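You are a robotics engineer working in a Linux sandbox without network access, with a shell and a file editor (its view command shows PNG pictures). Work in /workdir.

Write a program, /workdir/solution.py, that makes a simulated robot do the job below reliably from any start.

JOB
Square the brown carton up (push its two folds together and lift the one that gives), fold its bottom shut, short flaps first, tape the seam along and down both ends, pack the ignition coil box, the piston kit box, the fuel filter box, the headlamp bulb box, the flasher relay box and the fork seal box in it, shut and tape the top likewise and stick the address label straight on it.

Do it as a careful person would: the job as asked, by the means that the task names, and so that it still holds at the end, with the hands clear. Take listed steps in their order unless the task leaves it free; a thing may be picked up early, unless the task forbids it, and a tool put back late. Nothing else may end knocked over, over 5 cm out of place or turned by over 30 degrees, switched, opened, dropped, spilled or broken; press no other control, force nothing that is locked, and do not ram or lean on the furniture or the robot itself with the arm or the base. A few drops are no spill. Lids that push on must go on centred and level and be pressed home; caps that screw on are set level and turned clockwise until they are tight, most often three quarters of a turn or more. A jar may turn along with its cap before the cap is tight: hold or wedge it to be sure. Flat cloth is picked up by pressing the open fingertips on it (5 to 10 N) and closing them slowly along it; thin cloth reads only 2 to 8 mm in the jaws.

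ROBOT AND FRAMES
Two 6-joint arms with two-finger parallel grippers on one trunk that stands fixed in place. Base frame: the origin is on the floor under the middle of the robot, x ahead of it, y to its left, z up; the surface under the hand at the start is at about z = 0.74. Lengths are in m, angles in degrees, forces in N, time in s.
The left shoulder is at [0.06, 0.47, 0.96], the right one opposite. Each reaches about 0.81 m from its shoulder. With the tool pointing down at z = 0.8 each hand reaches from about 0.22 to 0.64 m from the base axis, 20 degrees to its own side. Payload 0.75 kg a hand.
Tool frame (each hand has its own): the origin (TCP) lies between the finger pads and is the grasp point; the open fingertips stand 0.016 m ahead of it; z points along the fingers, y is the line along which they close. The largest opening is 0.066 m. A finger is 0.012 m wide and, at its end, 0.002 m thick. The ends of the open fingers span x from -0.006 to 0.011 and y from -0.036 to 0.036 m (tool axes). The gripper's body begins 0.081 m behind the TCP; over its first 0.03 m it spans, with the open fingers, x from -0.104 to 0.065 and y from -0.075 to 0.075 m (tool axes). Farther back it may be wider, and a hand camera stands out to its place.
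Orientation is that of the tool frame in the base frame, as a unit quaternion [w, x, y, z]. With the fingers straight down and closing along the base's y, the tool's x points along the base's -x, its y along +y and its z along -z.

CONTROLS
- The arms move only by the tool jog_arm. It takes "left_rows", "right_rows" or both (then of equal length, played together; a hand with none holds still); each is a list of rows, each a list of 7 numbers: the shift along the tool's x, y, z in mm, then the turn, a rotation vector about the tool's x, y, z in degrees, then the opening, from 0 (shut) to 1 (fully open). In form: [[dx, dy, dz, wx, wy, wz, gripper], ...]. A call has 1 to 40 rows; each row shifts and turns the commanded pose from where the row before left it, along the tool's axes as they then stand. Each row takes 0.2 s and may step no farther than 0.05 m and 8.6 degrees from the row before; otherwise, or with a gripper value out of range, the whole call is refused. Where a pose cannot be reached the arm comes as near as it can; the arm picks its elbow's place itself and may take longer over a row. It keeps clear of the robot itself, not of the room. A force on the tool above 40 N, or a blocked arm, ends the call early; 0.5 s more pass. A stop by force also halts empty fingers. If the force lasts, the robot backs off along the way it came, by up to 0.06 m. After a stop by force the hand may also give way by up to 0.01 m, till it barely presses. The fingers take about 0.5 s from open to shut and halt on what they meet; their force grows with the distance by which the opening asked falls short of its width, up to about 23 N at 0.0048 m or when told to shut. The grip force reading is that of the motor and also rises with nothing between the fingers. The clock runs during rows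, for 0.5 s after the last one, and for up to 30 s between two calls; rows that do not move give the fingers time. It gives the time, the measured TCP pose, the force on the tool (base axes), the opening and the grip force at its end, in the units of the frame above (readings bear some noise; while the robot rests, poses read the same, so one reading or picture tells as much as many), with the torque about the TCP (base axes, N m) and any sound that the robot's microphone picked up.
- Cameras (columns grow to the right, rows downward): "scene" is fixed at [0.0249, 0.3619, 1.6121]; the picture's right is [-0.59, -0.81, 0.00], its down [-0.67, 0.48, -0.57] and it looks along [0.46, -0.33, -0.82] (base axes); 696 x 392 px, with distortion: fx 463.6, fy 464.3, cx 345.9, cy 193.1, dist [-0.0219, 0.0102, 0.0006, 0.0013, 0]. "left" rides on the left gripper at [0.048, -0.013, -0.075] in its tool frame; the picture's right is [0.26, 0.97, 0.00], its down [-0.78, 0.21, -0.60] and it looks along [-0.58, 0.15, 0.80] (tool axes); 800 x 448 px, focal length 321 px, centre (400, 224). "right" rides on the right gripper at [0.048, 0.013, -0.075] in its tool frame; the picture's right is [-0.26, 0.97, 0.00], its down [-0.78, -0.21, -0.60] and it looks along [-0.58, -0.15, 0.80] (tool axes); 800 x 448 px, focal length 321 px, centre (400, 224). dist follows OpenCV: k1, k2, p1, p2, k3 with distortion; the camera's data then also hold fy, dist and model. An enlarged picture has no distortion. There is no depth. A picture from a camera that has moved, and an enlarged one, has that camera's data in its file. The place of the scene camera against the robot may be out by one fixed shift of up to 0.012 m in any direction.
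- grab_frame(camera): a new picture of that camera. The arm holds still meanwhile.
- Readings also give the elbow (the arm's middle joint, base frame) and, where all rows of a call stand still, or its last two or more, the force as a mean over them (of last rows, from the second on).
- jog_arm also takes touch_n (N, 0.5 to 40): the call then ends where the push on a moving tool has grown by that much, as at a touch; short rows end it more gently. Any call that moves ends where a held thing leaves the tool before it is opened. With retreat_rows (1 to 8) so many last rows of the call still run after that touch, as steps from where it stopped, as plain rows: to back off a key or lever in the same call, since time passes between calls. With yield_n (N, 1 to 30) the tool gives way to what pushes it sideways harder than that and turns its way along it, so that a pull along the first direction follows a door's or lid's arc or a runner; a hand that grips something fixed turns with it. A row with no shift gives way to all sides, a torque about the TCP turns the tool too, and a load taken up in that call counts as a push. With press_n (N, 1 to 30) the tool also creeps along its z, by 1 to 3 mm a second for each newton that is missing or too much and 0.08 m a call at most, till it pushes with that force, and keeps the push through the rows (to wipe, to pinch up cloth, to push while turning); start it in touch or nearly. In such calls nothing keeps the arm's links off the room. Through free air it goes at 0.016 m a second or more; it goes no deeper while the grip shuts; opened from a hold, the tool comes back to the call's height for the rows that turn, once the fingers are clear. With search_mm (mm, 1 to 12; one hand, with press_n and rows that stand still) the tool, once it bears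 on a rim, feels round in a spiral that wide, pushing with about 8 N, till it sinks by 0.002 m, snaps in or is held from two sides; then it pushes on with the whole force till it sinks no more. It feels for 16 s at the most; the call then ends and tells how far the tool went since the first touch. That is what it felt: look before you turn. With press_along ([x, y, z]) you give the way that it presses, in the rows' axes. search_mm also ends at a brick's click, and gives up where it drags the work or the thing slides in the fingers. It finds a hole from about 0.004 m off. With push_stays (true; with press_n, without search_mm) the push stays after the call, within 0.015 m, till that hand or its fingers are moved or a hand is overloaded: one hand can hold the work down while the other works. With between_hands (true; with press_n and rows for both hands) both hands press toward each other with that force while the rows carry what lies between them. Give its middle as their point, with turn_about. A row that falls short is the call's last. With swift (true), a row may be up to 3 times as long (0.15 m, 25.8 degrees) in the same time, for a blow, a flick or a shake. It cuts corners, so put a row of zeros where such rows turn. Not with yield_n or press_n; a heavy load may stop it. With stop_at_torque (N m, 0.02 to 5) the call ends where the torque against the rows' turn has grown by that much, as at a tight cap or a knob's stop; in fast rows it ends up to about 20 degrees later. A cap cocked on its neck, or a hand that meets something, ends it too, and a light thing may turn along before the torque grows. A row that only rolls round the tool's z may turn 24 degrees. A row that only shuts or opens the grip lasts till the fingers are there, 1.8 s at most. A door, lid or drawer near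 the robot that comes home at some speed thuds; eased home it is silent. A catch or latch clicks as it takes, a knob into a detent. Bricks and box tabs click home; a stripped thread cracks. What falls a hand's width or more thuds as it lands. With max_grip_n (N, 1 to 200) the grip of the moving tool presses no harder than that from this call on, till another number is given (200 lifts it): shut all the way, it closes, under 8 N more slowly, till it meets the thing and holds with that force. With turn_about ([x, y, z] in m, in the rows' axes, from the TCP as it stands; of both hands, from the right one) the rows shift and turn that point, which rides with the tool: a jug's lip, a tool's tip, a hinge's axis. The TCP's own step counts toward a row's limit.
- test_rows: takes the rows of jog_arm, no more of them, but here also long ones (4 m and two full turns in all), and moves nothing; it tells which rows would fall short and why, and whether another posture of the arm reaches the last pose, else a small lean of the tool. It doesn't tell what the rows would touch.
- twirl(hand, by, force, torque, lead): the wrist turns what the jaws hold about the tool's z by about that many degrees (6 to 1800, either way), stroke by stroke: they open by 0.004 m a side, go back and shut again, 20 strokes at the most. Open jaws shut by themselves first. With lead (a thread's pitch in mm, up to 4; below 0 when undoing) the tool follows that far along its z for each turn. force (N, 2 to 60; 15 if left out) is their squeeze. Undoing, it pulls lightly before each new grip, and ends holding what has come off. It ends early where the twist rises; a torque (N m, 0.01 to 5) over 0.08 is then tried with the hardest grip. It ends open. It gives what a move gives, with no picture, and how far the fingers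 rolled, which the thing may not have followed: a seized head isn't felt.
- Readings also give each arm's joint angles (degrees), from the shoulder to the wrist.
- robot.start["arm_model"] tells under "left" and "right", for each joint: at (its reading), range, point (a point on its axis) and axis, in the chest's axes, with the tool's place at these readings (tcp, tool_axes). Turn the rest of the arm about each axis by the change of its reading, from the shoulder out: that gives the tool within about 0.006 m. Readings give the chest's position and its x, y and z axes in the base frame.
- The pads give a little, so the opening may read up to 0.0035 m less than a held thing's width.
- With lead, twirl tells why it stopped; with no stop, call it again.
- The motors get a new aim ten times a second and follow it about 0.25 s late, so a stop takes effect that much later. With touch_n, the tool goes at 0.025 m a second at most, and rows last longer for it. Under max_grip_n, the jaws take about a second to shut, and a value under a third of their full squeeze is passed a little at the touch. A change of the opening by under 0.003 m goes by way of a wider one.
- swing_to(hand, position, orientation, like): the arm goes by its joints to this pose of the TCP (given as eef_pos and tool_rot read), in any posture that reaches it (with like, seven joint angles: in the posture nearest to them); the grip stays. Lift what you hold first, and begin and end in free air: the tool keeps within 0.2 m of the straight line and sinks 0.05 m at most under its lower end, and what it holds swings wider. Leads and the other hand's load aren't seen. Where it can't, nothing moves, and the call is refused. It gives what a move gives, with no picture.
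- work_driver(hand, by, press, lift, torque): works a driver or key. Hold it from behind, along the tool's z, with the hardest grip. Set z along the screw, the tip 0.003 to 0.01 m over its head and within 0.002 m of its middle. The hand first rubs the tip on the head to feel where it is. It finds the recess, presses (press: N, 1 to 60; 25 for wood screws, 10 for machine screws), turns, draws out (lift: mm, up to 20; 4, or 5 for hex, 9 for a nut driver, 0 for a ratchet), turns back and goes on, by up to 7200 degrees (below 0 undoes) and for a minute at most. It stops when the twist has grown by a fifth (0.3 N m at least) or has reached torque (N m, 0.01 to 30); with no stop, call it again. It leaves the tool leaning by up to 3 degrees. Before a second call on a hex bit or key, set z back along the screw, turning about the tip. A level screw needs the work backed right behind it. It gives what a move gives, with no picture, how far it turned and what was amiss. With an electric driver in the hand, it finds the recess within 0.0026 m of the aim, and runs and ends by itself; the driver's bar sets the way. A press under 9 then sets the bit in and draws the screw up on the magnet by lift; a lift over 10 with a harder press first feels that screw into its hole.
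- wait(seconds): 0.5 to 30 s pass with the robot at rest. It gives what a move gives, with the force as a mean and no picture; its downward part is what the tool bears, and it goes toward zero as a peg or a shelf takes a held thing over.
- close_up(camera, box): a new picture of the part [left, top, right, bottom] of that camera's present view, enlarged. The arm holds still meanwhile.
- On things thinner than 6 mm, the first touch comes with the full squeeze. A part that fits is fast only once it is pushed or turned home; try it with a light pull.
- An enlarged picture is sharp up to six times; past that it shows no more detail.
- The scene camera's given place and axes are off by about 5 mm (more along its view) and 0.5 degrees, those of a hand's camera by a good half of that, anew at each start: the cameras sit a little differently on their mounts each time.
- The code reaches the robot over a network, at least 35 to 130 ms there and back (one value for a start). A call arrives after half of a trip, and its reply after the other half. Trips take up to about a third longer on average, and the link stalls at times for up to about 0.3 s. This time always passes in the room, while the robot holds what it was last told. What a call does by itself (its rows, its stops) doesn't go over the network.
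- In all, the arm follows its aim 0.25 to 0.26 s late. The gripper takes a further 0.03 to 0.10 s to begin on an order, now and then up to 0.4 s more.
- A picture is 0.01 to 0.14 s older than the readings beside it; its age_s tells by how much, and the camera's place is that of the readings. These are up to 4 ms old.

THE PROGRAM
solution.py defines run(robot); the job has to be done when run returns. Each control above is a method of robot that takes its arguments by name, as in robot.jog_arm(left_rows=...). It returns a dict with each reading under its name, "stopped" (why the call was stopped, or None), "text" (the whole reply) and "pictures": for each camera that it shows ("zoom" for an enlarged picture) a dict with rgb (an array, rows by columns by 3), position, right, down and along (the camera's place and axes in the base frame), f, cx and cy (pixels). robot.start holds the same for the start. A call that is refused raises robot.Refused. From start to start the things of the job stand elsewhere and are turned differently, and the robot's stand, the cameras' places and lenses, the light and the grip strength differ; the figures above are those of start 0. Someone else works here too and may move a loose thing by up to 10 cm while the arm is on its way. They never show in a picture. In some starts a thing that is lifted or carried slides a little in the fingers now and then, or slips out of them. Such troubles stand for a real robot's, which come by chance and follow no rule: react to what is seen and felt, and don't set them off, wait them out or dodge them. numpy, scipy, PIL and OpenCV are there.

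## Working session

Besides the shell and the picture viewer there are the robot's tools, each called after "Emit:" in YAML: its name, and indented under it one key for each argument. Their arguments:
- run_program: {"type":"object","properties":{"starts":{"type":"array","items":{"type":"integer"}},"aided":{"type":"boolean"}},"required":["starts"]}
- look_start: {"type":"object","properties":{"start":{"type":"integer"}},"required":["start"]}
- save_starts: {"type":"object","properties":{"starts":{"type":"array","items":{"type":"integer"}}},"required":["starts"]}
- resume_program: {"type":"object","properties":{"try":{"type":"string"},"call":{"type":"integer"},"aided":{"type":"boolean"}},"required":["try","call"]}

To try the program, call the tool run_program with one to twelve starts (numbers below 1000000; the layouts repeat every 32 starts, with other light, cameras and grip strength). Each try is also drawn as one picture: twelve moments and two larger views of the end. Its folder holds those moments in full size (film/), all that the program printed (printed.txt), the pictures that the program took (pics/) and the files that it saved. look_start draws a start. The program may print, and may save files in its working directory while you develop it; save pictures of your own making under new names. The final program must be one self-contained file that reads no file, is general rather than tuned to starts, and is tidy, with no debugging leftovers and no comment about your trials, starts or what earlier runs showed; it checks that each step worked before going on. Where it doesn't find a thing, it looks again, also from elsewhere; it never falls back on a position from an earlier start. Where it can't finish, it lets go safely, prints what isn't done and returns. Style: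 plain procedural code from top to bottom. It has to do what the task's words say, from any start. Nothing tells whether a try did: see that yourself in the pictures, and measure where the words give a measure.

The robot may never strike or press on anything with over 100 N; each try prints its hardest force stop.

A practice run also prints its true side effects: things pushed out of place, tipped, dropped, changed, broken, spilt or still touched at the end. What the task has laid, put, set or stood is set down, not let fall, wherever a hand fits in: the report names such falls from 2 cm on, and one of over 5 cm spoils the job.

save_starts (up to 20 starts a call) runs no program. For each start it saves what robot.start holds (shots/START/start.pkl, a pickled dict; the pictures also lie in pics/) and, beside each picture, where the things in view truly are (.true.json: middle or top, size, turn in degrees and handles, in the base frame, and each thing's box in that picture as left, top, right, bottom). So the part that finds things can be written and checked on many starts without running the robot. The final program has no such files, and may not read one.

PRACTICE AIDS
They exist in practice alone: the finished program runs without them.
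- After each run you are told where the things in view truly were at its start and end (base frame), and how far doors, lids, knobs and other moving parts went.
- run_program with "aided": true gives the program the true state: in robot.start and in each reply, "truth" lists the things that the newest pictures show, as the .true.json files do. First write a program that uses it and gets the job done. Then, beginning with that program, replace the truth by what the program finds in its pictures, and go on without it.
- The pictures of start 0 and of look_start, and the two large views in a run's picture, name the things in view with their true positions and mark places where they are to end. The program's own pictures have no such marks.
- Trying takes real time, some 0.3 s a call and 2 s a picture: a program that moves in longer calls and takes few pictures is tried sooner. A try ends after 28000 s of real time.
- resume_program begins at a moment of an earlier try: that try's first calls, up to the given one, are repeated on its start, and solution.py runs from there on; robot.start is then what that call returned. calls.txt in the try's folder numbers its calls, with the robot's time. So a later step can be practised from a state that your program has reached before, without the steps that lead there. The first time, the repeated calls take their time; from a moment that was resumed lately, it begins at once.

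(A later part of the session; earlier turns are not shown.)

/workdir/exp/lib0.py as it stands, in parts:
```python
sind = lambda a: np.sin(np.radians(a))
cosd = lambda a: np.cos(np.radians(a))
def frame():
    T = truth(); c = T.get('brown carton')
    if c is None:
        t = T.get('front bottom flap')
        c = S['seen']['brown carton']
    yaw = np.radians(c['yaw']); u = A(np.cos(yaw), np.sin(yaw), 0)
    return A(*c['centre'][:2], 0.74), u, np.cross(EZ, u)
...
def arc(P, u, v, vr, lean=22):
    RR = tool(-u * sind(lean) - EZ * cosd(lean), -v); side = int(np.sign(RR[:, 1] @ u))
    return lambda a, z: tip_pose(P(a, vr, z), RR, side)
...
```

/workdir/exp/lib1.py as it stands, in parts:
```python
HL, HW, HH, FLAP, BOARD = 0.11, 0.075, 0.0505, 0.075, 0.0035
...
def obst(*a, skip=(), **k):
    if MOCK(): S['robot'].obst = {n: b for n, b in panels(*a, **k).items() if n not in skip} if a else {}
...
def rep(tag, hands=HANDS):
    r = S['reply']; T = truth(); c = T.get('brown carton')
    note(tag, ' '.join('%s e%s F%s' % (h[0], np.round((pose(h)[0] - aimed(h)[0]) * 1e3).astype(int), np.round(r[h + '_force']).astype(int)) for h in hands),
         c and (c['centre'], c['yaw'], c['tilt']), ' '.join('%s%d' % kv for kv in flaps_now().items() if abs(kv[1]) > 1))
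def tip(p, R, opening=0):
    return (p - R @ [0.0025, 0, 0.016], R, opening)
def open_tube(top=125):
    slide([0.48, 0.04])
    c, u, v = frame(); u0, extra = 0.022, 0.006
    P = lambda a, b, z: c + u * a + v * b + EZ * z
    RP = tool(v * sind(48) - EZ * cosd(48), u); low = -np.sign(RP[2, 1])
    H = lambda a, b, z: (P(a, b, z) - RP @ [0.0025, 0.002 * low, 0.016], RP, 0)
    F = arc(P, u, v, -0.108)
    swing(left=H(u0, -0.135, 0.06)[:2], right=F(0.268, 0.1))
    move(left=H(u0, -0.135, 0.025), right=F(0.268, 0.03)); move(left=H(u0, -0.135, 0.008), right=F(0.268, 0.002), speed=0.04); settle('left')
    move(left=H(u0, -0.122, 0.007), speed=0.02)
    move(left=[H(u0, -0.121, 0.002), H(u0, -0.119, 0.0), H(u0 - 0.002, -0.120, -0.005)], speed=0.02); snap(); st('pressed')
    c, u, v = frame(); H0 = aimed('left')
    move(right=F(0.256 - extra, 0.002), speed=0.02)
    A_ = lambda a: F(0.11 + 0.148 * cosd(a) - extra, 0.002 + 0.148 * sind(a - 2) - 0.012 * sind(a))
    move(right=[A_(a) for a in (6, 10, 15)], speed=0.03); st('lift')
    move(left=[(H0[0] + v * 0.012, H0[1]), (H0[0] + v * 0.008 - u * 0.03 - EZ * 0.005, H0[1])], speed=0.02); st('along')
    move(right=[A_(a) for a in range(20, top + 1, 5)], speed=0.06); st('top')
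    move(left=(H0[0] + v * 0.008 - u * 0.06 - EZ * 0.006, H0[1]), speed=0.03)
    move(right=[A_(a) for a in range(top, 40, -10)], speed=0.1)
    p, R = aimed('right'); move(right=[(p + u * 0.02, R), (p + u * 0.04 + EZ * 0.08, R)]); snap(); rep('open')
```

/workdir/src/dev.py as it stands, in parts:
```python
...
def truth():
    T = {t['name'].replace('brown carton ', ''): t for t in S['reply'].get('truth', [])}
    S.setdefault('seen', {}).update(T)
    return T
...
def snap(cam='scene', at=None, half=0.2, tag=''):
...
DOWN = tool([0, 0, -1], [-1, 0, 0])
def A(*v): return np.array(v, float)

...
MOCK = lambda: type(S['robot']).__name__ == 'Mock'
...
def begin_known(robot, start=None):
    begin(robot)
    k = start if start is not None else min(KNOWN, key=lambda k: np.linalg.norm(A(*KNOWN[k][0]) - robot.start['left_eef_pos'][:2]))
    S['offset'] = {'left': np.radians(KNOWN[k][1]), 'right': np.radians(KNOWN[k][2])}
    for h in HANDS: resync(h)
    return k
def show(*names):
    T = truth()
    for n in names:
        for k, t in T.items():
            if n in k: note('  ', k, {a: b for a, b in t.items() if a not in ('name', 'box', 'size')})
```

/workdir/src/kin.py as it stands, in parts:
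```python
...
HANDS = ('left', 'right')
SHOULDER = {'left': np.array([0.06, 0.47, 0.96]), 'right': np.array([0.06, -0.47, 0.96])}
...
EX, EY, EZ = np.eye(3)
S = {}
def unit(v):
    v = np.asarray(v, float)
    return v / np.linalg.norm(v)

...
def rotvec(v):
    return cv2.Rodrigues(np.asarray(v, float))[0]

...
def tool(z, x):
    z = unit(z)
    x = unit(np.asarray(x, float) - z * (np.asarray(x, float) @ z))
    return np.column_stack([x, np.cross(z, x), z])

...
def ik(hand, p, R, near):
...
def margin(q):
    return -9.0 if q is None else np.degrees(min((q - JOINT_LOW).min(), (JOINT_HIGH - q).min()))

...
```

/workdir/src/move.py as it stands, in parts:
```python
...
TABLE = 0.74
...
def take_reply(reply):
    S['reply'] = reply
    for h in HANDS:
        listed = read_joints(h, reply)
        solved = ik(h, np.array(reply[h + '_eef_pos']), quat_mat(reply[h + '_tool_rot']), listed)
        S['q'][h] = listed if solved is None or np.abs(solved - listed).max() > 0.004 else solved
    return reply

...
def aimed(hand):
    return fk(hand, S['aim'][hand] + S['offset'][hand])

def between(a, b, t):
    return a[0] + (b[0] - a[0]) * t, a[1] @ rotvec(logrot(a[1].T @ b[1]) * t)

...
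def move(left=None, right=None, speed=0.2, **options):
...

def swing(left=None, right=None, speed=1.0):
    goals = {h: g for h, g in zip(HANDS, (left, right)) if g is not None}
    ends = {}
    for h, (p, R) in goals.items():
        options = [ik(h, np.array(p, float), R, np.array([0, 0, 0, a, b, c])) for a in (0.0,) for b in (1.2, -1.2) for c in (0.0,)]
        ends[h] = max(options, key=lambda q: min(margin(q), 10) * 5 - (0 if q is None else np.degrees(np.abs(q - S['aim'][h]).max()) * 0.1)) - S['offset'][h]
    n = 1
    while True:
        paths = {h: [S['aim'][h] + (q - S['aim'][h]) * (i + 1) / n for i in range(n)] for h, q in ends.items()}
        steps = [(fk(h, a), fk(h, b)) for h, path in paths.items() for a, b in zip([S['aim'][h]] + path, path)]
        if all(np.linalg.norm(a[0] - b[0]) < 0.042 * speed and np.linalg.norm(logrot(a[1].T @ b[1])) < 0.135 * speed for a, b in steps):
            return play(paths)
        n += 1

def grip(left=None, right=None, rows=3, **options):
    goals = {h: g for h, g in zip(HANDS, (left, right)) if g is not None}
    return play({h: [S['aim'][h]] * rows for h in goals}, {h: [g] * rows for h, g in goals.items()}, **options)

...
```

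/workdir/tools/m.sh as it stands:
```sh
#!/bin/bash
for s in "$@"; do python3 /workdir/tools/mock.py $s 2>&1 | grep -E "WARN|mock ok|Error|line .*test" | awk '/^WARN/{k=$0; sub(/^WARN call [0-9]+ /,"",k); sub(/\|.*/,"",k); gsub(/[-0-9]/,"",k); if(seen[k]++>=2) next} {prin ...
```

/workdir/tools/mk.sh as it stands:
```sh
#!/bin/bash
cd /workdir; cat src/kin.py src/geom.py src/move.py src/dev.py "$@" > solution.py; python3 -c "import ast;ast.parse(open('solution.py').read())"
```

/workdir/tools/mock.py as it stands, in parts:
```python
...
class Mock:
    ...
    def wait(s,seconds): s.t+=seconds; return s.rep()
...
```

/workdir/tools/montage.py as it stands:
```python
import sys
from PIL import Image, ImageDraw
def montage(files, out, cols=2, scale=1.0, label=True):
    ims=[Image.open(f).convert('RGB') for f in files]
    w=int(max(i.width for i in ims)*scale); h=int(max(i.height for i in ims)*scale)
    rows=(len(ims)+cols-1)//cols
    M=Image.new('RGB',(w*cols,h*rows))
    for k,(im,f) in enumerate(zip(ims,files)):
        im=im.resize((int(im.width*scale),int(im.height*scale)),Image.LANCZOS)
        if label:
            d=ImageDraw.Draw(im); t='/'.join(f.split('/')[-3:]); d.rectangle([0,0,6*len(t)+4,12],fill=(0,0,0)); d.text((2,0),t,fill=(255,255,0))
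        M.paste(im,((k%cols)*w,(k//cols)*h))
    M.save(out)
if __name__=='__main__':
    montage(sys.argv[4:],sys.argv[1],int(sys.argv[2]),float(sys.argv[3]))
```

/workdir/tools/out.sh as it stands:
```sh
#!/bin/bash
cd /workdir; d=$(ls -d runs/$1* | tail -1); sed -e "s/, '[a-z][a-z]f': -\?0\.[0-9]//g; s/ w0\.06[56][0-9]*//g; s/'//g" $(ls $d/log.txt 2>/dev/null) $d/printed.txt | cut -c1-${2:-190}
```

```bash
cd /workdir; tools/out.sh 035_start1 200 | head -24; tools/out.sh 035_start3 200 | sed -n 6,17p;  python3 tools/montage.py view/a.png 3 0.7 $(ls runs/035_start1/s*.jpg | tail -3) $(ls runs/035_start3/s*.jpg | tail -3)
```

```text
10    carton ([0.487, 0.041, 0.742], -90.0, 0) {bw: 178.0}
20 pressed l e[ 1 -4  8] F[-2 -1  9] r e[ 0 -1 -1] F[0 0 2] c([0.492, 0.039, 0.742], -91.0, 0) th[2.0]
24 lift l e[ 2 -4  7] F[-1  0 11] r e[ 4 -8 -3] F[ 1 -2 -6] c([0.493, 0.041, 0.742], -90.0, 0) th[12.699999999999989]
27 along l e[ 2 -8 13] F[ 0 -4  5] r e[ 1 -3 -2] F[ 1 -1 -4] c([0.492, 0.044, 0.742], -91.0, 0) th[12.8]
37 top l e[ 4 -6 13] F[ 1 -3  5] r e[ 4 -3 -1] F[-4 -8  0] c([0.494, 0.048, 0.742], -90.0, 0) th[126.5]
44 open l e[ 2 -9 13] F[ 0 -2  7] r e[ 2 -2 -1] F[ 0  0 -3] ([0.494, 0.048, 0.742], -90.0, 0) lw48 bb1 bw131
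52 90 l e[ 2 -8 14] F[0 0 5] r e[2 0 2] F[-2 -3  3] ([0.494, 0.048, 0.742], -90.0, 0) rb1 bb1 bw89 lw90
53 fold 15 l e[ 2 -8 14] F[ 0 -2  6] r e[ 2 -2  0] F[-1 -3 -2] ([0.493, 0.048, 0.742], -90.0, 0) rb2 bb1 lw97 bw82
55 fold 30 l e[ 2 -8 14] F[ 0 -2  4] r e[1 1 0] F[-2 -3  3] ([0.493, 0.048, 0.742], -90.0, 0) rb2 bb1 lw106 bw73
56 fold 45 l e[ 2 -8 14] F[ 1 -1  5] r e[-1  0  0] F[-2 -4  2] ([0.494, 0.048, 0.742], -90.0, 0) rb2 bb1 bw67 lw112
58 fold 60 l e[ 2 -7 14] F[ 0 -2  4] r e[ 1 -1  1] F[-2 -4  2] ([0.494, 0.048, 0.742], -90.0, 0) rb2 bb1 bw63 lw116
59 fold 75 l e[ 2 -7 14] F[ 0 -2  5] r e[ 2 -2  0] F[-1 -5  1] ([0.494, 0.048, 0.742], -90.0, 0) rb2 bb1 bw59 lw120
60 fold 92 l e[ 2 -7 14] F[ 0 -2  5] r e[2 0 0] F[-2 -4  2] ([0.494, 0.049, 0.742], -90.0, 0) rb1 bb1 bw57 lw122
60 folded l e[ 2 -7 14] F[ 0 -2  5] r e[2 0 0] F[-2 -4  2] ([0.494, 0.049, 0.742], -90.0, 0) rb1 rw122 bb1 bw57 lw122
63 released l e[ 2 -7 14] F[ 1 -1  6] r e[-1 -1  1] F[ 1  3 -4] ([0.494, 0.048, 0.742], -90.0, 0) rb1 bb1 lw73 rw73 bw106
67 free l e[ 1 -1 -1] F[ 0 -3 -2] r e[-1 -2  1] F[ 1  2 -4] ([0.494, 0.048, 0.742], -90.0, 0) rb1 bb1 rw71 bw108 lw71
67    brown carton {centre: [0.494, 0.048, 0.742], yaw: -90.0, tilt: 0, foot_top_z: [0.74, 0.744]}
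67    right bottom flap {centre: [0.408, -0.085, 0.814], handles: [[0.378, -0.077, 0.792]], moves: turns, axis: [0.0, 0.32, -0.95], pivot: [0.446, -0.087, 0.814], now: 1.5, shut_open: [90.0, 0.0]}
67    back bottom flap {centre: [0.405, 0.002, 0.887], handles: [[0.375, -0.034, 0.886]], moves: turns, axis: [-0.01, -1.0, 0.0], pivot: [0.443, 0.002, 0.888], now: 1.5, shut_open: [90.0, 0.0]}
67    left bottom flap {centre: [0.409, 0.137, 0.815], handles: [[0.379, 0.129, 0.838]], moves: turns, axis: [0.0, -0.32, 0.95], pivot: [0.447, 0.137, 0.816], now: 0.3, shut_open: [90.0, 0.0]}
67    front bottom flap {centre: [0.405, 0.049, 0.742], handles: [[0.375, 0.085, 0.742]], moves: turns, axis: [0.01, 1.0, 0.0], pivot: [0.443, 0.049, 0.742], now: -0.0, shut_open: [90.0, 0.0]}
67    right wall {centre: [0.493, -0.087, 0.814], moves: turns, axis: [-1.0, 0.01, 0.0], pivot: [0.493, -0.062, 0.744], now: 71.6, shut_open: [90.0, 0.0]}
67    back wall {centre: [0.493, 0.001, 0.888], moves: turns, axis: [-1.0, 0.01, 0.0], pivot: [0.493, -0.109, 0.886], now: 108.4, shut_open: [90.0, 0.0]}
67    left wall {centre: [0.494, 0.137, 0.815], moves: turns, axis: [-1.0, 0.01, 0.0], pivot: [0.494, 0.111, 0.886], now: 71.6, shut_open: [90.0, 0.0]}
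46 open l e[ 1 -9 14] F[ 0 -3  7] r e[ 0 -1  0] F[ 2  0 -2] ([0.493, 0.047, 0.742], -91.0, 0) lw47 rb1 bw133
53 90 l e[ 1 -9 14] F[ 1 -2  6] r e[ 2 -1  2] F[-2 -4  1] ([0.493, 0.047, 0.742], -91.0, 0) rb1 bw91 lw88
55 fold 15 l e[ 1 -9 14] F[ 0 -3  6] r e[ 2 -2  0] F[ 0  0 -5] ([0.493, 0.047, 0.742], -91.0, 0) rb2 lw95 bw84
56 fold 30 l e[ 1 -9 14] F[ 0 -2  7] r e[2 2 4] F[-2 -3  3] ([0.493, 0.047, 0.742], -91.0, 0) rb2 lw103 bw76
58 fold 45 l e[ 1 -8 14] F[ 0 -2  6] r e[0 1 1] F[-2 -3  3] ([0.493, 0.047, 0.742], -91.0, 0) rb2 lw110 bw70
59 fold 60 l e[ 1 -8 14] F[-2 -2  7] r e[3 0 1] F[-1 -3  2] ([0.493, 0.048, 0.742], -91.0, 0) rb2 bw66 lw114
60 fold 75 l e[ 1 -8 14] F[ 0 -2  7] r e[ 3 -1  2] F[-2 -4  4] ([0.493, 0.048, 0.742], -91.0, 0) rb2 bw63 lw116
62 fold 100 l e[ 1 -8 14] F[-1 -2  5] r e[0 0 1] F[-1 -4  2] ([0.493, 0.048, 0.742], -91.0, 0) rb1 bw61 lw118
62 folded l e[ 1 -8 14] F[-1 -2  5] r e[0 0 1] F[-1 -4  2] ([0.493, 0.048, 0.742], -91.0, 0) rb1 bw61 lw118
64 released l e[ 1 -8 14] F[0 0 6] r e[-1  1  0] F[ 1  2 -4] ([0.493, 0.048, 0.742], -91.0, 0) rb1 lw72 rw72 bw107
68 free l e[-2 -1  1] F[ 2 -4 -2] r e[0 0 0] F[ 1  2 -4] ([0.493, 0.048, 0.742], -91.0, 0) rb1 rw69 bw110 lw69
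68    brown carton {centre: [0.493, 0.048, 0.742], yaw: -91.0, tilt: 0, foot_top_z: [0.74, 0.744]}
```

View /workdir/view/a.png

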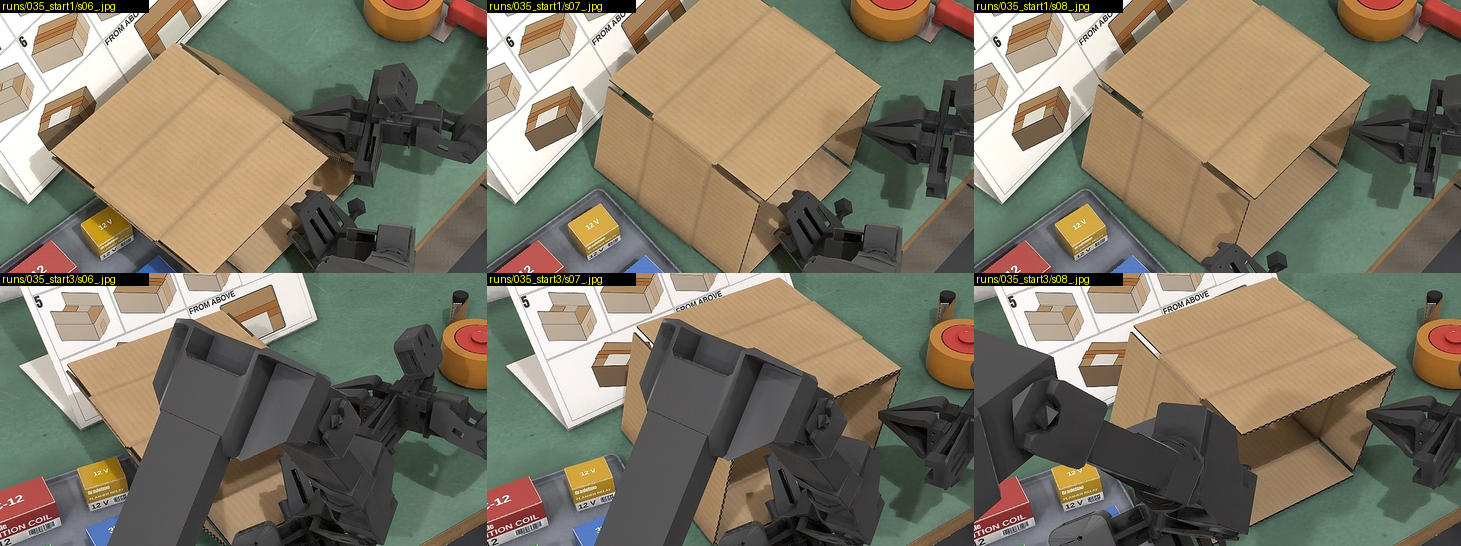

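```bash
cd /workdir; python3 - <<'E'
s=open('exp/lib1.py').read()
i=s.index("    move(right=[A_(a) for a in range(20, top + 1, 5)]")
s=s[:i]+'''    B_ = lambda a: arc(P, u, v, -0.108 + 0.03 * min(1, max(0, (a - 40) / 50)), 22 + 0.2 * (a - 15))(0.11 + 0.148 * cosd(a) - extra * cosd(a) + 0.003 * sind(a) - 0.015 * sind(a) * cosd(a), 0.002 + 0.148 * sind(a - 2) - 0.015 * sind(a))
    move(right=[B_(a) for a in range(20, 91, 5)], speed=0.06)
    move(left=(H0[0] + v * 0.008 - u * 0.04 - EZ * 0.006, H0[1]), speed=0.03)
    for top, hold in cycles:
        move(right=[B_(a) for a in np.linspace(90, top, 8)], speed=0.08); snap(); rep('top %d' % top)
        if hold: take_reply(S['robot'].wait(seconds=hold))
        move(right=[B_(a) for a in np.linspace(top, 55, 10)], speed=0.1); rep('back')
    p, R = aimed('right'); move(right=[(p + u * 0.02, R), (p + u * 0.04 + EZ * 0.08, R)]); snap(); rep('open')
'''
s=s.replace("def open_tube(top=125):","def open_tube(cycles):")
open('exp/lib1.py','w').write(s)
E
cat > exp/e20.py <<'E'
def run(robot):
    k = begin_known(robot)
    open_tube({1: [(120, 0), (120, 0), (120, 10), (128, 0), (128, 10), (128, 25)], 3: [(128, 0), (128, 0), (128, 0), (132, 5)]}[k])
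E
tools/mk.sh exp/lib0.py exp/lib1.py exp/e20.py; tools/m.sh 1 | grep -v -E "q5|table"
```

```text
mock ok, t=111
```

Emit:
run_program:
  starts: [1,3]
  aided: true

```text
start 1: the program ran to its end; ended at 114 s after 42 calls; force stops 0; side effects: post carton front bottom is still touched; picture: runs/036_start1/film.png
truly, at the start (base frame, m): brown carton middle [0.46, 0.05, 0.742], turned -90.0 degrees; ignition coil box middle [0.557, 0.342, 0.764], turned -96.0 degrees; brown carton inside top [0.415, 0.05, 0.818], turned -90.0 degrees; piston kit box middle [0.374, 0.379, 0.765], turned -94.0 degrees; fuel filter box middle [0.464, 0.364, 0.762], turned -101.0 degrees; headlamp bulb box middle [0.45, 0.255, 0.763], turned -95.0 degrees; flasher relay box middle [0.543, 0.232, 0.763], turned -102.0 degrees; fork seal box middle [0.36, 0.274, 0.756], turned -100.0 degrees; address label middle [0.538, -0.474, 0.815], turned -98.0 degrees; order tray middle [0.457, 0.309, 0.746], turned -98.0 degrees; brown carton back bottom flap middle [0.371, -0.1, 0.751], turned to 0.0 degrees (shut 90.0, open 0.0); new pad pin middle [0.537, 0.508, 0.766], turned 35.0 degrees; brown carton front bottom flap middle [0.371, 0.05, 0.742], turned to 0.0 degrees (shut 90.0, open 0.0); brown carton left bottom flap middle [0.375, 0.085, 0.748], turned to 0.0 degrees (shut 90.0, open 0.0); brown carton left wall middle [0.46, 0.085, 0.748], turned to 2.0 degrees (shut 90.0, open 0.0); brown carton back wall middle [0.46, -0.1, 0.751], turned to 178.0 degrees (shut 90.0, open 0.0)
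truly, at the end (base frame, m): brown carton middle [0.498, 0.055, 0.742], turned -89.0 degrees; ignition coil box middle [0.557, 0.342, 0.764], turned -95.0 degrees; piston kit box middle [0.374, 0.379, 0.765], turned -93.0 degrees; fuel filter box middle [0.464, 0.364, 0.762], turned -100.0 degrees; headlamp bulb box middle [0.45, 0.255, 0.763], turned -94.0 degrees; flasher relay box middle [0.543, 0.233, 0.763], turned -101.0 degrees; fork seal box middle [0.36, 0.274, 0.756], turned -99.0 degrees; address label middle [0.538, -0.474, 0.815], turned -98.0 degrees; brown carton front bottom flap middle [0.409, 0.053, 0.742], turned to -0.0 degrees (shut 90.0, open 0.0); brown carton left bottom flap middle [0.412, 0.137, 0.814], turned to 0.3 degrees (shut 90.0, open 0.0); brown carton back bottom flap middle [0.411, -0.003, 0.883], turned to 1.6 degrees (shut 90.0, open 0.0); brown carton left wall middle [0.496, 0.139, 0.814], turned to 68.0 degrees (shut 90.0, open 0.0); brown carton right bottom flap middle [0.416, -0.085, 0.813], turned to 1.3 degrees (shut 90.0, open 0.0); brown carton back wall middle [0.499, -0.001, 0.885], turned to 112.0 degrees (shut 90.0, open 0.0); brown carton right wall middle [0.501, -0.085, 0.813], turned to 68.0 degrees (shut 90.0, open 0.0); brown carton front top flap middle [0.587, 0.057, 0.742], turned to 0.1 degrees (shut 90.0, open 0.0)
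truly, parts that move: brown carton back bottom flap turns from 90 (shut) to 0 (open) degrees: 0 at the start, -1.1 to 3.4 on the way, 1.6 at the end; brown carton front bottom flap turns from 90 (shut) to 0 (open) degrees: 0 at the start, -0.4 to 0.9 on the way, -0 at the end; brown carton left bottom flap turns from 90 (shut) to 0 (open) degrees: 0 at the start, 0 to 0.4 on the way, 0.3 at the end; brown carton left wall turns from 90 (shut) to 0 (open) degrees: 2 at the start, 2 to 124.2 on the way, 68 at the end; brown carton back wall turns from 90 (shut) to 0 (open) degrees: 178 at the start, 55.8 to 178 on the way, 112 at the end; brown carton left top flap turns from 90 (shut) to 0 (open) degrees: 0 at the start, 0 to 1.3 on the way, 1.3 at the end; brown carton back top flap turns from 90 (shut) to 0 (open) degrees: 0 at the start, 0 to 0 on the way, 0 at the end; brown carton front top flap turns from 90 (shut) to 0 (open) degrees: 0.2 at the start, 0.1 to 0.2 on the way, 0.1 at the end

start 3: the program ran to its end; ended at 62 s after 35 calls; force stops 0; side effects: post carton front bottom is still touched; picture: runs/036_start3/film.png
truly, at the start (base frame, m): brown carton middle [0.426, 0.034, 0.742], turned -91.0 degrees; ignition coil box middle [0.537, 0.35, 0.764], turned -94.0 degrees; brown carton inside top [0.382, 0.035, 0.818], turned -91.0 degrees; piston kit box middle [0.353, 0.382, 0.765], turned -92.0 degrees; fuel filter box middle [0.444, 0.37, 0.762], turned -99.0 degrees; headlamp bulb box middle [0.433, 0.26, 0.763], turned -93.0 degrees; flasher relay box middle [0.526, 0.241, 0.763], turned -100.0 degrees; fork seal box middle [0.342, 0.276, 0.756], turned -98.0 degrees; address label middle [0.415, -0.481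, 0.815], turned -84.0 degrees; brown carton back bottom flap middle [0.334, -0.113, 0.751], turned to 0.0 degrees (shut 90.0, open 0.0); brown carton right bottom flap middle [0.337, -0.149, 0.744], turned to -0.0 degrees (shut 90.0, open 0.0); brown carton front bottom flap middle [0.338, 0.036, 0.742], turned to 0.0 degrees (shut 90.0, open 0.0); brown carton left bottom flap middle [0.342, 0.071, 0.748], turned to 0.0 degrees (shut 90.0, open 0.0); brown carton back wall middle [0.423, -0.116, 0.751], turned to 178.0 degrees (shut 90.0, open 0.0); order tray middle [0.438, 0.315, 0.746], turned -96.0 degrees; new pad pin middle [0.537, 0.508, 0.766], turned 35.0 degrees
truly, at the end (base frame, m): brown carton middle [0.495, 0.055, 0.742], turned -89.0 degrees; ignition coil box middle [0.537, 0.35, 0.764], turned -94.0 degrees; piston kit box middle [0.353, 0.382, 0.765], turned -92.0 degrees; fuel filter box middle [0.444, 0.37, 0.762], turned -99.0 degrees; headlamp bulb box middle [0.433, 0.26, 0.763], turned -93.0 degrees; flasher relay box middle [0.526, 0.241, 0.763], turned -100.0 degrees; fork seal box middle [0.342, 0.276, 0.756], turned -98.0 degrees; address label middle [0.415, -0.481, 0.815], turned -84.0 degrees; brown carton front bottom flap middle [0.407, 0.053, 0.742], turned to -0.0 degrees (shut 90.0, open 0.0); brown carton left bottom flap middle [0.409, 0.136, 0.814], turned to -0.2 degrees (shut 90.0, open 0.0); brown carton back bottom flap middle [0.408, -0.004, 0.883], turned to 1.6 degrees (shut 90.0, open 0.0); brown carton left wall middle [0.493, 0.138, 0.814], turned to 67.8 degrees (shut 90.0, open 0.0); brown carton right bottom flap middle [0.414, -0.087, 0.812], turned to 1.0 degrees (shut 90.0, open 0.0); brown carton back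 wall middle [0.497, -0.002, 0.884], turned to 112.2 degrees (shut 90.0, open 0.0); brown carton right wall middle [0.499, -0.085, 0.812], turned to 67.8 degrees (shut 90.0, open 0.0); brown carton front top flap middle [0.584, 0.057, 0.742], turned to 0.2 degrees (shut 90.0, open 0.0)
truly, parts that move: brown carton back bottom flap turns from 90 (shut) to 0 (open) degrees: 0 at the start, -1.3 to 5 on the way, 1.6 at the end; brown carton right bottom flap turns from 90 (shut) to 0 (open) degrees: -0 at the start, -0 to 1 on the way, 1 at the end; brown carton front bottom flap turns from 90 (shut) to 0 (open) degrees: 0 at the start, -0.5 to 1.8 on the way, -0 at the end; brown carton left bottom flap turns from 90 (shut) to 0 (open) degrees: 0 at the start, -0.2 to 0.4 on the way, -0.2 at the end; brown carton back wall turns from 90 (shut) to 0 (open) degrees: 178 at the start, 51.4 to 178 on the way, 112.2 at the end; brown carton left wall turns from 90 (shut) to 0 (open) degrees: 2 at the start, 2 to 128.6 on the way, 67.8 at the end; brown carton left top flap turns from 90 (shut) to 0 (open) degrees: 0 at the start, 0 to 0 on the way, 0 at the end; brown carton back top flap turns from 90 (shut) to 0 (open) degrees: 0 at the start, 0 to 0 on the way, 0 at the end
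```

```bash
cd /workdir; tools/out.sh 036_start1 200 | tail -14; tools/out.sh 036_start3 200 | tail -10
```

```text
27 along l e[ 3 -9 13] F[ 2 -5  4] r e[ 0 -3 -2] F[ 1 -1 -4] c([0.493, 0.044, 0.742], -91.0, 0) th[12.8]
35 top 120 l e[ 4 -7 13] F[ 1 -5  5] r e[1 0 2] F[-4 -5  2] ([0.498, 0.055, 0.742], -89.0, 0) rb4 bb-1 bw65 lw114
38 back l e[ 4 -7 13] F[ 2 -4  5] r e[0 0 1] F[ 5  2 -2] ([0.498, 0.055, 0.742], -89.0, 0) rb1 bb-1 bw127 lw52
41 top 120 l e[ 4 -7 13] F[ 0 -3  4] r e[1 0 2] F[-4 -4  2] ([0.498, 0.055, 0.742], -89.0, 0) rb2 bb-1 bw64 lw115
43 back l e[ 4 -6 13] F[ 1 -4  5] r e[1 0 0] F[ 4  2 -2] ([0.498, 0.055, 0.742], -89.0, 0) rb1 bb-1 bw123 lw56
46 top 120 l e[ 4 -6 14] F[ 2 -3  5] r e[3 0 1] F[-4 -4  2] ([0.498, 0.055, 0.742], -89.0, 0) rb2 bb-1 bw64 lw115
60 back l e[ 3 -5 14] F[1 0 5] r e[ 1 -2  1] F[ 4  2 -1] ([0.498, 0.055, 0.742], -89.0, 0) rb1 bw116 lw63
63 top 128 l e[ 3 -5 14] F[ 1 -1  5] r e[0 0 2] F[-3 -4  3] ([0.498, 0.055, 0.742], -89.0, 0) rb1 rw123 bw56 lw123
65 back l e[ 3 -5 14] F[ 0 -1  4] r e[ 3 -2  2] F[ 4  1 -1] ([0.498, 0.055, 0.742], -89.0, 1) rb1 rw65 bw114 lw65
68 top 128 l e[ 3 -5 14] F[ 1 -1  5] r e[1 0 3] F[-4 -4  2] ([0.498, 0.055, 0.742], -89.0, 0) rb1 rw123 bw56 lw123
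81 back l e[ 3 -5 14] F[ 0 -1  4] r e[ 2 -2  5] F[4 2 0] ([0.498, 0.055, 0.743], -89.0, 1) rb1 bb2 rw70 lw70 bw110
84 top 128 l e[ 3 -5 14] F[ 0 -2  4] r e[ 2 -1  3] F[-4 -4  2] ([0.498, 0.055, 0.742], -89.0, 0) rb1 bb1 rw123 bw56 lw123
113 back l e[ 3 -5 14] F[ 1 -1  6] r e[3 0 5] F[4 3 0] ([0.498, 0.055, 0.743], -89.0, 1) rb1 rw71 bb3 lw71 bw108
114 open l e[ 3 -5 14] F[1 0 5] r e[1 1 1] F[ 0  0 -2] ([0.498, 0.055, 0.742], -89.0, 0) bb1 lw68 rb1 bw112 lt1
27 along l e[  1 -10  13] F[ 1 -5  6] r e[ 0 -3 -2] F[ 0 -2 -5] c([0.49, 0.043, 0.742], -91.0, 0) th[11.9]
35 top 128 l e[ 3 -9 14] F[ 1 -4  6] r e[ 2 -2  2] F[-4 -4  2] ([0.495, 0.054, 0.742], -89.0, 0) bb-1 bw58 lw122
38 back l e[ 3 -8 14] F[ 1 -4  6] r e[ 0 -2 -1] F[ 3  3 -1] ([0.495, 0.054, 0.742], -89.0, 0) bb-1 bw121 lw58
41 top 128 l e[ 3 -8 14] F[ 1 -3  5] r e[1 1 1] F[-4 -3  2] ([0.495, 0.054, 0.742], -89.0, 0) bb-1 bw56 lw123
44 back l e[ 3 -8 14] F[ 0 -2  6] r e[ 3 -1 -1] F[ 4  2 -2] ([0.495, 0.054, 0.742], -89.0, 0) bw118 lw61
46 top 128 l e[ 3 -8 14] F[ 0 -1  6] r e[1 0 1] F[-4 -4  2] ([0.495, 0.055, 0.742], -89.0, 0) bw56 lw123
49 back l e[ 3 -8 14] F[ 0 -1  6] r e[ 0 -1  2] F[ 4  3 -1] ([0.495, 0.055, 0.742], -89.0, 0) lw64 bw115
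52 top 132 l e[ 3 -7 14] F[ 1 -3  6] r e[2 1 1] F[-2 -4  3] ([0.495, 0.055, 0.742], -89.0, 0) bw51 lw128
60 back l e[ 3 -7 14] F[ 1 -1  6] r e[3 1 5] F[2 2 2] ([0.495, 0.055, 0.743], -89.0, 2) fb1 bb5 lw73 bw106
62 open l e[ 3 -7 14] F[0 0 6] r e[-1  1  0] F[ 0  0 -3] ([0.495, 0.055, 0.742], -89.0, 0) bb1 lw67 bw112
```

```bash
cd /workdir; python3 - <<'E'
s=open('exp/lib1.py').read()
i=s.index("    for top, hold in cycles:")
s=s[:i]+'''    move(right=[B_(a) for a in np.linspace(90, 128, 8)], speed=0.08); take_reply(S['robot'].wait(seconds=8))
    move(right=[B_(a) for a in np.linspace(128, 85, 6)], speed=0.1)
    p, R = aimed('right'); move(right=[(p + u * 0.06 + EZ * 0.003, R), (p + u * 0.1 + EZ * 0.02, R)], speed=0.1)
    p, R = aimed('left'); move(left=[(p - v * 0.003 + EZ * 0.02, R), (p - v * 0.05 + EZ * 0.06, R), (p - v * 0.05 - u * 0.2 + EZ * 0.18, R)], speed=0.1)
    if MOCK(): S['robot'].truth.append(dict(name='brown carton back wall', now=115))
    snap(); rep('open')
def seam_frame(yaw):
    d = A(cosd(yaw), sind(yaw), 0); return np.column_stack([-d, -EZ, np.cross(d, EZ)])
def stand(goal, yaw, gam=20):
    snap(); c, u, v = frame(); th = 180 - truth()['back wall']['now']
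    K0 = np.column_stack([u, v, EZ]); o0 = c + EZ * 0.002 + (u * cosd(th) + EZ * sind(th)) * 0.074
    obst(c + EZ * HW, K0, {}, th=th, skip=['flapb-1'])
    g = A(cosd(th) * 0.074, -HH - FLAP + 0.022, sind(th) * 0.074); G = tool([-sind(gam), cosd(gam), 0], [-cosd(gam), -sind(gam), 0])
    hold = lambda o, K, back=0: (o + K @ (g - G[:, 2] * back), K @ G)
    p, R = aimed('right'); move(right=(p - v * 0.06 + EZ * 0.03, R))
    swing(right=hold(o0, K0, 0.07)); move(right=(*hold(o0, K0), 0.8), speed=0.08); grip(right=0, rows=4); rep('pinch'); obst()
    K1 = seam_frame(yaw); o1 = A(*goal, TABLE + HH + FLAP)
    Km = rotvec(u * -np.pi / 2) @ K0; om = A(0.42, -0.02, TABLE + 0.17)
    move(right=[hold(o0 + EZ * 0.04, K0), hold(A(0.46, -0.01, TABLE + 0.17), rotvec(u * -np.pi / 6) @ K0), hold(om, Km), hold(o1 + EZ * 0.03, K1)], speed=0.12); snap(); rep('carried')
    move(right=hold(o1 - EZ * 0.003, K1), speed=0.04); rep('down'); grip(right=0.5); move(right=hold(o1, K1, 0.07), speed=0.1); snap(at=o1, half=0.25); rep('stood')
    return o1, K1, th
def leaning(hand, p, extra, lean, x):
    to = unit((p - SHOULDER[hand]) * [1, 1, 0])
    return tool(-EZ + to * np.tan(np.radians(lean)) + extra, x)
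E
cat > exp/e21.py <<'E'
def short_flaps(o, K, th, top=116, lever=0.05, off=0.02):
    U, V, N = K.T; rim = o + EZ * HH
    side = {'left': 1, 'right': -1}
    def at(h, g, out=0.0):
        s = side[h]; k = min(1, max(0, g / 40))
        r = lever + 0.008 * (1 - min(1, max(0, g) / 90))
        p = rim + U * s * (HL - r * sind(g) + (0.004 + out) * cosd(g)) + EZ * (r * cosd(g) + 0.004 * sind(g)) - N * s * off
        return tip(p, leaning(h, p, -U * s * (0.55 - 0.4 * min(1, max(0, g) / 100)), 25 - 17 * min(1, max(0, g) / 100), -U * s))
    up = lambda w, z: (w[0] + EZ * z, *w[1:])
    obst(o + U * 0, K, {}, skip=['flapr-1', 'flapl-1'])
    move(right=up(aimed('right'), 0.03))
    swing(**{h: up(at(h, 0, 0.035), 0.06)[:2] for h in HANDS})
    move(**{h: [at(h, 0, 0.035), at(h, 0, 0.005)] for h in HANDS}, speed=0.08); snap(at=o, half=0.25); rep('near')
    for g in (15, 30, 45, 60, 80, 100, top):
        move(**{h: [at(h, g - 8), at(h, g)] for h in HANDS}, speed=0.04); snap(); rep('fold %d' % g)
    take_reply(S['robot'].wait(seconds=3))
    move(**{h: up(at(h, top), 0.12) for h in HANDS}, speed=0.08); obst()
    move(left=(A(0.3, 0.25, 1.05), DOWN), right=(A(0.3, -0.25, 1.05), DOWN)); snap(at=o, half=0.25); rep('released'); show('flap', 'wall')
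def run(robot):
    k = begin_known(robot)
    open_tube()
    o, K, th = stand([0.40, 0.0], -30)
    short_flaps(o, K, th)
E
sed -i 's/def open_tube(cycles):/def open_tube():/' exp/lib1.py
tools/mk.sh exp/lib0.py exp/lib1.py exp/e21.py; tools/m.sh 1 | grep -v -E "table"
```

```text
WARN call 6 {'left q5': -7} | open_tube swing(left=H(u0, -0.135, 0.06)[:2], right=F(0.268, 0.1))
NameError: name 'cycles' is not defined  File "<stdin>", line 3
    s=s[:i]+'''    move(right=[B_(a) for a in np.linspace(90, 128, 8)], speed=0.08); take_reply(S['robot'].wait(seconds=8))
            ^
SyntaxError: unterminated triple-quoted string literal (detected at line 26)
```

```bash
cd /workdir; python3 - <<'E'
s=open('exp/lib1.py').read()
i=s.index("    for top, hold in cycles:")
open('exp/lib1.py','w').write(s[:i])
E
cat >> exp/lib1.py <<'E'
    move(right=[B_(a) for a in np.linspace(90, 128, 8)], speed=0.08); take_reply(S['robot'].wait(seconds=8))
    move(right=[B_(a) for a in np.linspace(128, 85, 6)], speed=0.1)
    p, R = aimed('right'); move(right=[(p + u * 0.06 + EZ * 0.003, R), (p + u * 0.1 + EZ * 0.02, R)], speed=0.1)
    p, R = aimed('left'); move(left=[(p - v * 0.003 + EZ * 0.02, R), (p - v * 0.05 + EZ * 0.06, R), (p - v * 0.05 - u * 0.2 + EZ * 0.18, R)], speed=0.1)
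    if MOCK(): S['robot'].truth.append(dict(name='brown carton back wall', now=115))
    snap(); rep('open')
def seam_frame(yaw):
    d = A(cosd(yaw), sind(yaw), 0); return np.column_stack([-d, -EZ, np.cross(d, EZ)])
def stand(goal, yaw, gam=20):
    snap(); c, u, v = frame(); th = 180 - truth()['back wall']['now']
    K0 = np.column_stack([u, v, EZ]); o0 = c + EZ * 0.002 + (u * cosd(th) + EZ * sind(th)) * 0.074
    obst(c + EZ * HW, K0, {}, th=th, skip=['flapb-1'])
    g = A(cosd(th) * 0.074, -HH - FLAP + 0.022, sind(th) * 0.074); G = tool([-sind(gam), cosd(gam), 0], [-cosd(gam), -sind(gam), 0])
    hold = lambda o, K, back=0: (o + K @ (g - G[:, 2] * back), K @ G)
    p, R = aimed('right'); move(right=(p - v * 0.06 + EZ * 0.03, R))
    swing(right=hold(o0, K0, 0.07)); move(right=(*hold(o0, K0), 0.8), speed=0.08); grip(right=0, rows=4); rep('pinch'); obst()
    K1 = seam_frame(yaw); o1 = A(*goal, TABLE + HH + FLAP)
    Km = rotvec(u * -np.pi / 2) @ K0; om = A(0.42, -0.02, TABLE + 0.17)
    move(right=[hold(o0 + EZ * 0.04, K0), hold(A(0.46, -0.01, TABLE + 0.17), rotvec(u * -np.pi / 6) @ K0), hold(om, Km), hold(o1 + EZ * 0.03, K1)], speed=0.12); snap(); rep('carried')
    move(right=hold(o1 - EZ * 0.003, K1), speed=0.04); rep('down'); grip(right=0.5); move(right=hold(o1, K1, 0.07), speed=0.1); snap(at=o1, half=0.25); rep('stood')
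    return o1, K1, th
def leaning(hand, p, extra, lean, x):
    to = unit((p - SHOULDER[hand]) * [1, 1, 0])
    return tool(-EZ + to * np.tan(np.radians(lean)) + extra, x)
E
tools/mk.sh exp/lib0.py exp/lib1.py exp/e21.py; tools/m.sh 1 | grep -v -E "table"
```

```text
WARN call 6 {'left q5': -7} | open_tube swing(left=H(u0, -0.135, 0.06)[:2], right=F(0.268, 0.1))
WARN call 21 {'left body': -3} | open_tube p, R = aimed('left'); move(left=[(p - v * 0.003 + EZ * 0.02, R), (p - 
WARN call 23 {'right body': -4, 'right q5': -7} | stand swing(right=hold(o0, K0, 0.07)); move(right=(*hold(o0, K0), 0.8), spee
    raise ValueError('%s hand cannot reach %s %s %s' % (hand, np.round(p, 3), np.round(R.T, 2).tolist(), q if q is None else np.degrees(q).round()))
ValueError: right hand cannot reach [ 0.459 -0.048  1.016] [[-0.12, 0.94, 0.32], [0.94, 0.0, 0.34], [0.32, 0.34, -0.88]] [ 47.  27. -25. 180. -60. -47.]
```

```bash
cd /workdir; python3 - <<'E'
s=open('src/move.py').read()
i=s.index("def swing("); j=s.index("    n = 1\n    while True:")
s=s[:i]+'''def room(hand, q, waypoints):
    least = margin(q)
    for a, b in zip(waypoints, waypoints[1:]):
        for t in np.linspace(0.1, 1, 10):
            if least > -1:
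                q = ik(hand, *between(a, b, t), q)
                least = min(least, margin(q))
    return least

def swing(left=None, right=None, speed=1.0):
    goals = {h: g if isinstance(g, list) else [g] for h, g in zip(HANDS, (left, right)) if g is not None}
    ends = {}
    for h, waypoints in goals.items():
        q = ik(h, *waypoints[0][:2], S['aim'][h])
        if q is None:
            raise ValueError('%s hand cannot reach %s' % (h, np.round(waypoints[0][0], 3)))
        options = [(q + np.pi) % (2 * np.pi) - np.pi for q in (q, q * [1, 1, 1, 1, -1, 1] + [0, 0, 0, np.pi, 0, np.pi])]
        ends[h] = max(options, key=lambda q: min(room(h, q, waypoints), 10) * 5 - np.degrees(np.abs(q - S['aim'][h]).max()) * 0.1) - S['offset'][h]
'''+s[j:]
open('src/move.py','w').write(s)
s=open('exp/lib1.py').read()
s=s.replace("gam=20","gam=0")
a=s.index("    swing(right=hold(o0, K0, 0.07))"); b=s.index("    K1 = seam_frame"); c=s.index("    move(right=[hold(o0 + EZ * 0.04"); d=s.index("    move(right=hold(o1 - EZ")
s=s[:a]+s[b:c]+"""    carry = [hold(o0 + EZ * 0.04, K0), hold(A(0.46, -0.01, TABLE + 0.17), rotvec(u * -np.pi / 6) @ K0), hold(om, Km), hold(o1 + EZ * 0.03, K1)]
"""+s[a:b].replace("swing(right=hold(o0, K0, 0.07))","swing(right=[hold(o0, K0, 0.05)] + carry)")+"    move(right=carry, speed=0.12); snap(); rep('carried')\n"+s[d:]
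s=s.replace("(p - v * 0.05 + EZ * 0.06, R)","(p - v * 0.04 + EZ * 0.06, R)")
open('exp/lib1.py','w').write(s)
E
tools/mk.sh exp/lib0.py exp/lib1.py exp/e21.py; tools/m.sh 1 | grep -v -E "table"
```

```text
WARN call 6 {'left q5': -7} | open_tube swing(left=H(u0, -0.135, 0.06)[:2], right=F(0.268, 0.1))
WARN call 23 {'right flapr-1': -15} | stand swing(right=[hold(o0, K0, 0.05)] + carry); move(right=(*hold(o0, K0), 
    raise ValueError('%s hand cannot reach %s %s %s' % (hand, np.round(p, 3), np.round(R.T, 2).tolist(), q if q is None else np.degrees(q).round()))
ValueError: right hand cannot reach [ 0.413 -0.042  1.019] [[-0.0, 1.0, 0.0], [0.6, 0.0, 0.8], [0.8, 0.0, -0.6]] [  66.   24.  -11.  -55.   63. -183.]
```

```bash
cd /workdir; sed -i 's/\[-cosd(gam), -sind(gam), 0\])/[cosd(gam), sind(gam), 0])/; s/move(right=(p - v \* 0.06 + EZ \* 0.03, R))/move(right=(p - v * 0.11 + EZ * 0.03, R))/' exp/lib1.py; tools/mk.sh exp/lib0.py exp/lib1.py exp/e21.py; tools/m.sh 1 | grep -v -E "table"
```

```text
WARN call 6 {'left q5': -7} | open_tube swing(left=H(u0, -0.135, 0.06)[:2], right=F(0.268, 0.1))
WARN call 23 {'right q5': -6} | stand swing(right=[hold(o0, K0, 0.05)] + carry); move(right=(*hold(o0, K0), 
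    raise ValueError('%s hand cannot reach %s %s %s' % (hand, np.round(p, 3), np.round(R.T, 2).tolist(), q if q is None else np.degrees(q).round()))
ValueError: right hand cannot reach [ 0.413 -0.042  1.019] [[0.0, -1.0, -0.0], [-0.6, -0.0, -0.8], [0.8, 0.0, -0.6]] [  66.   24.  -11.  125.  -63. -183.]
```

```bash
cd /workdir; cat >> src/dev.py <<'E'
def dbg(hand, waypoints):
    import sys
    q0 = ik(hand, *waypoints[0][:2], np.zeros(6))
    for q in (q0, q0 * [1, 1, 1, 1, -1, 1] + [0, 0, 0, np.pi, 0, np.pi]):
        q = (q + np.pi) % (2 * np.pi) - np.pi; out = [np.degrees(q).round().astype(int).tolist()]
        for a, b in zip(waypoints, waypoints[1:]):
            for t in np.linspace(0.1, 1, 10):
                q = None if q is None else ik(hand, *between(a, b, t), q)
            out.append(None if q is None else np.degrees(q).round().astype(int).tolist())
        print('test line', hand, str(out).replace(', ', ' '), file=sys.stderr)
E
sed -i 's/|line .\*test"/|test line"/; s/cut -c1-200/cut -c1-260/' tools/m.sh
sed -i "s/^    swing(right=\[hold(o0, K0, 0.05)\] + carry)/    dbg('right', [hold(o0, K0, 0.05)] + carry); swing(right=[hold(o0, K0, 0.05)] + carry)/" exp/lib1.py; tools/mk.sh exp/lib0.py exp/lib1.py exp/e21.py; tools/m.sh 1 | grep "test line"
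```

```text
test line right [[82 49 2 -97 85 52] [75 45 1 -101 80 47] [68 24 -6 -65 63 6] None None]
test line right [[82 49 2 83 -85 -128] [75 45 1 79 -80 -133] [68 24 -6 115 -63 -174] None None]
```

```bash
cd /workdir; sed -i "s/Km = rotvec(u \* -np.pi \/ 2) @ K0; om = A(0.42, -0.02, TABLE + 0.17)/Km = rz(-0.5) @ rotvec(u * -np.pi * 0.42) @ K0; om = A(0.40, -0.03, TABLE + 0.17)/" exp/lib1.py; tools/mk.sh exp/lib0.py exp/lib1.py exp/e21.py; tools/m.sh 1 | grep -v table
```

```text
WARN call 6 {'left q5': -7} | open_tube swing(left=H(u0, -0.135, 0.06)[:2], right=F(0.268, 0.1))
test line right [[82 49 2 -97 85 52] [75 45 1 -101 80 47] [68 24 -6 -65 63 6] [53 37 -48 -14 99 -11] [57 32 -36 0 93 87]]
test line right [[82 49 2 83 -85 -128] [75 45 1 79 -80 -133] [68 24 -6 115 -63 -174] [53 37 -48 166 -99 -191] [57 32 -36 180 -93 -93]]
    raise ValueError('%s hand cannot reach %s' % (h, np.round(waypoints[0][0], 3)))
ValueError: right hand cannot reach [ 0.523 -0.101  1.047]
```

```bash
cd /workdir; sed -i "s/dbg('right', \[hold(o0, K0, 0.05)\] + carry); //" exp/lib1.py; sed -i 's/stand(\[0.40, 0.0\], -30)/stand([0.39, -0.01], -45)/; s/(0.55 - 0.4 \*/(0.45 - 0.3 */; s/up(at(h, 0, 0.035), 0.06)/up(at(h, 0, 0.045), 0.03)/; s/up(at(h, top), 0.12)/up(at(h, top), 0.1)/' exp/e21.py; tools/mk.sh exp/lib0.py exp/lib1.py exp/e21.py; tools/m.sh 1 | grep -v table
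```

```text
WARN call 6 {'left q5': -7} | open_tube swing(left=H(u0, -0.135, 0.06)[:2], right=F(0.268, 0.1))
WARN call 34 {'left limit': 0} | short_flaps move(**{h: [at(h, g - 8), at(h, g)] for h in HANDS}, speed=0.04); snap
WARN call 35 {'left limit': -1} | short_flaps move(**{h: [at(h, g - 8), at(h, g)] for h in HANDS}, speed=0.04); snap
    raise ValueError('%s hand cannot reach %s %s %s' % (hand, np.round(p, 3), np.round(R.T, 2).tolist(), q if q is None else np.degrees(q).round()))
ValueError: left hand cannot reach [0.351 0.058 0.959] [[0.64, -0.61, 0.47], [-0.71, -0.71, 0.04], [0.3, -0.36, -0.88]] [ -56.   14.    6. -176.  -42.  -14.]
```

```bash
cd /workdir; sed -i 's/swing(\*\*{h: up(at(h, 0, 0.045), 0.03)\[:2\] for h in HANDS})/swing(**{h: [up(at(h, 0, 0.045), 0.03), at(h, 0), at(h, 60), at(h, top)] for h in HANDS})/' exp/e21.py; tools/mk.sh exp/lib0.py exp/lib1.py exp/e21.py; tools/m.sh 1 | grep -v table
```

```text
WARN call 6 {'left q5': -7} | open_tube swing(left=H(u0, -0.135, 0.06)[:2], right=F(0.268, 0.1))
WARN call 31 {'left q5': -8} | short_flaps swing(**{h: [up(at(h, 0, 0.045), 0.03), at(h, 0), at(h, 60), at(h, top
WARN call 39 {'left flapf-1': -5, 'right flapb-1': -6} | short_flaps move(**{h: [at(h, g - 8), at(h, g)] for h in HANDS}, speed=0.04); snap
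WARN call 40 {'left limit': 0} | short_flaps move(**{h: up(at(h, top), 0.1) for h in HANDS}, speed=0.08); obst()
    raise ValueError('%s hand cannot reach %s %s %s' % (hand, np.round(p, 3), np.round(R.T, 2).tolist(), q if q is None else np.degrees(q).round()))
ValueError: left hand cannot reach [0.352 0.064 1.014] [[0.59, -0.76, 0.27], [-0.79, -0.61, 0.01], [0.16, -0.22, -0.96]] [-54.  17. -13.   0.  70. 178.]
```

```bash
cd /workdir; sed -i "s|25 - 17 \* min(1, max(0, g) / 100), -U \* s))|25 - 19 * min(1, max(0, g) / 100), -U * s if s < 0 else rz(0.5) @ -U))|" exp/e21.py; tools/mk.sh exp/lib0.py exp/lib1.py exp/e21.py; tools/m.sh 1 | grep -v table
```

```text
WARN call 6 {'left q5': -7} | open_tube swing(left=H(u0, -0.135, 0.06)[:2], right=F(0.268, 0.1))
WARN call 31 {'left q5': -8} | short_flaps swing(**{h: [up(at(h, 0, 0.045), 0.03), at(h, 0), at(h, 60), at(h, top
WARN call 39 {'left flapf-1': -6, 'right flapb-1': -5} | short_flaps move(**{h: [at(h, g - 8), at(h, g)] for h in HANDS}, speed=0.04); snap
    raise ValueError('%s hand cannot reach %s %s %s' % (hand, np.round(p, 3), np.round(R.T, 2).tolist(), q if q is None else np.degrees(q).round()))
ValueError: left hand cannot reach [0.342 0.097 1.021] [[0.59, -0.78, 0.22], [-0.8, -0.59, 0.06], [0.08, -0.21, -0.97]] [-51.  13.  -9.  -4.  73. 183.]
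```

```bash
cd /workdir; sed -i "s|rz(0.5) @ -U|rz(-0.6) @ -U|; s|    move(left=(A(0.3, 0.25, 1.05), DOWN)|    swing(left=(A(0.3, 0.25, 1.05), DOWN)|" exp/e21.py; tools/mk.sh exp/lib0.py exp/lib1.py exp/e21.py; tools/m.sh 1 | grep -v table
```

```text
WARN call 6 {'left q5': -7} | open_tube swing(left=H(u0, -0.135, 0.06)[:2], right=F(0.268, 0.1))
WARN call 31 {'left q5': -6} | short_flaps swing(**{h: [up(at(h, 0, 0.045), 0.03), at(h, 0), at(h, 60), at(h, top
WARN call 39 {'right flapb-1': -5} | short_flaps move(**{h: [at(h, g - 8), at(h, g)] for h in HANDS}, speed=0.04); snap
mock ok, t=93
```

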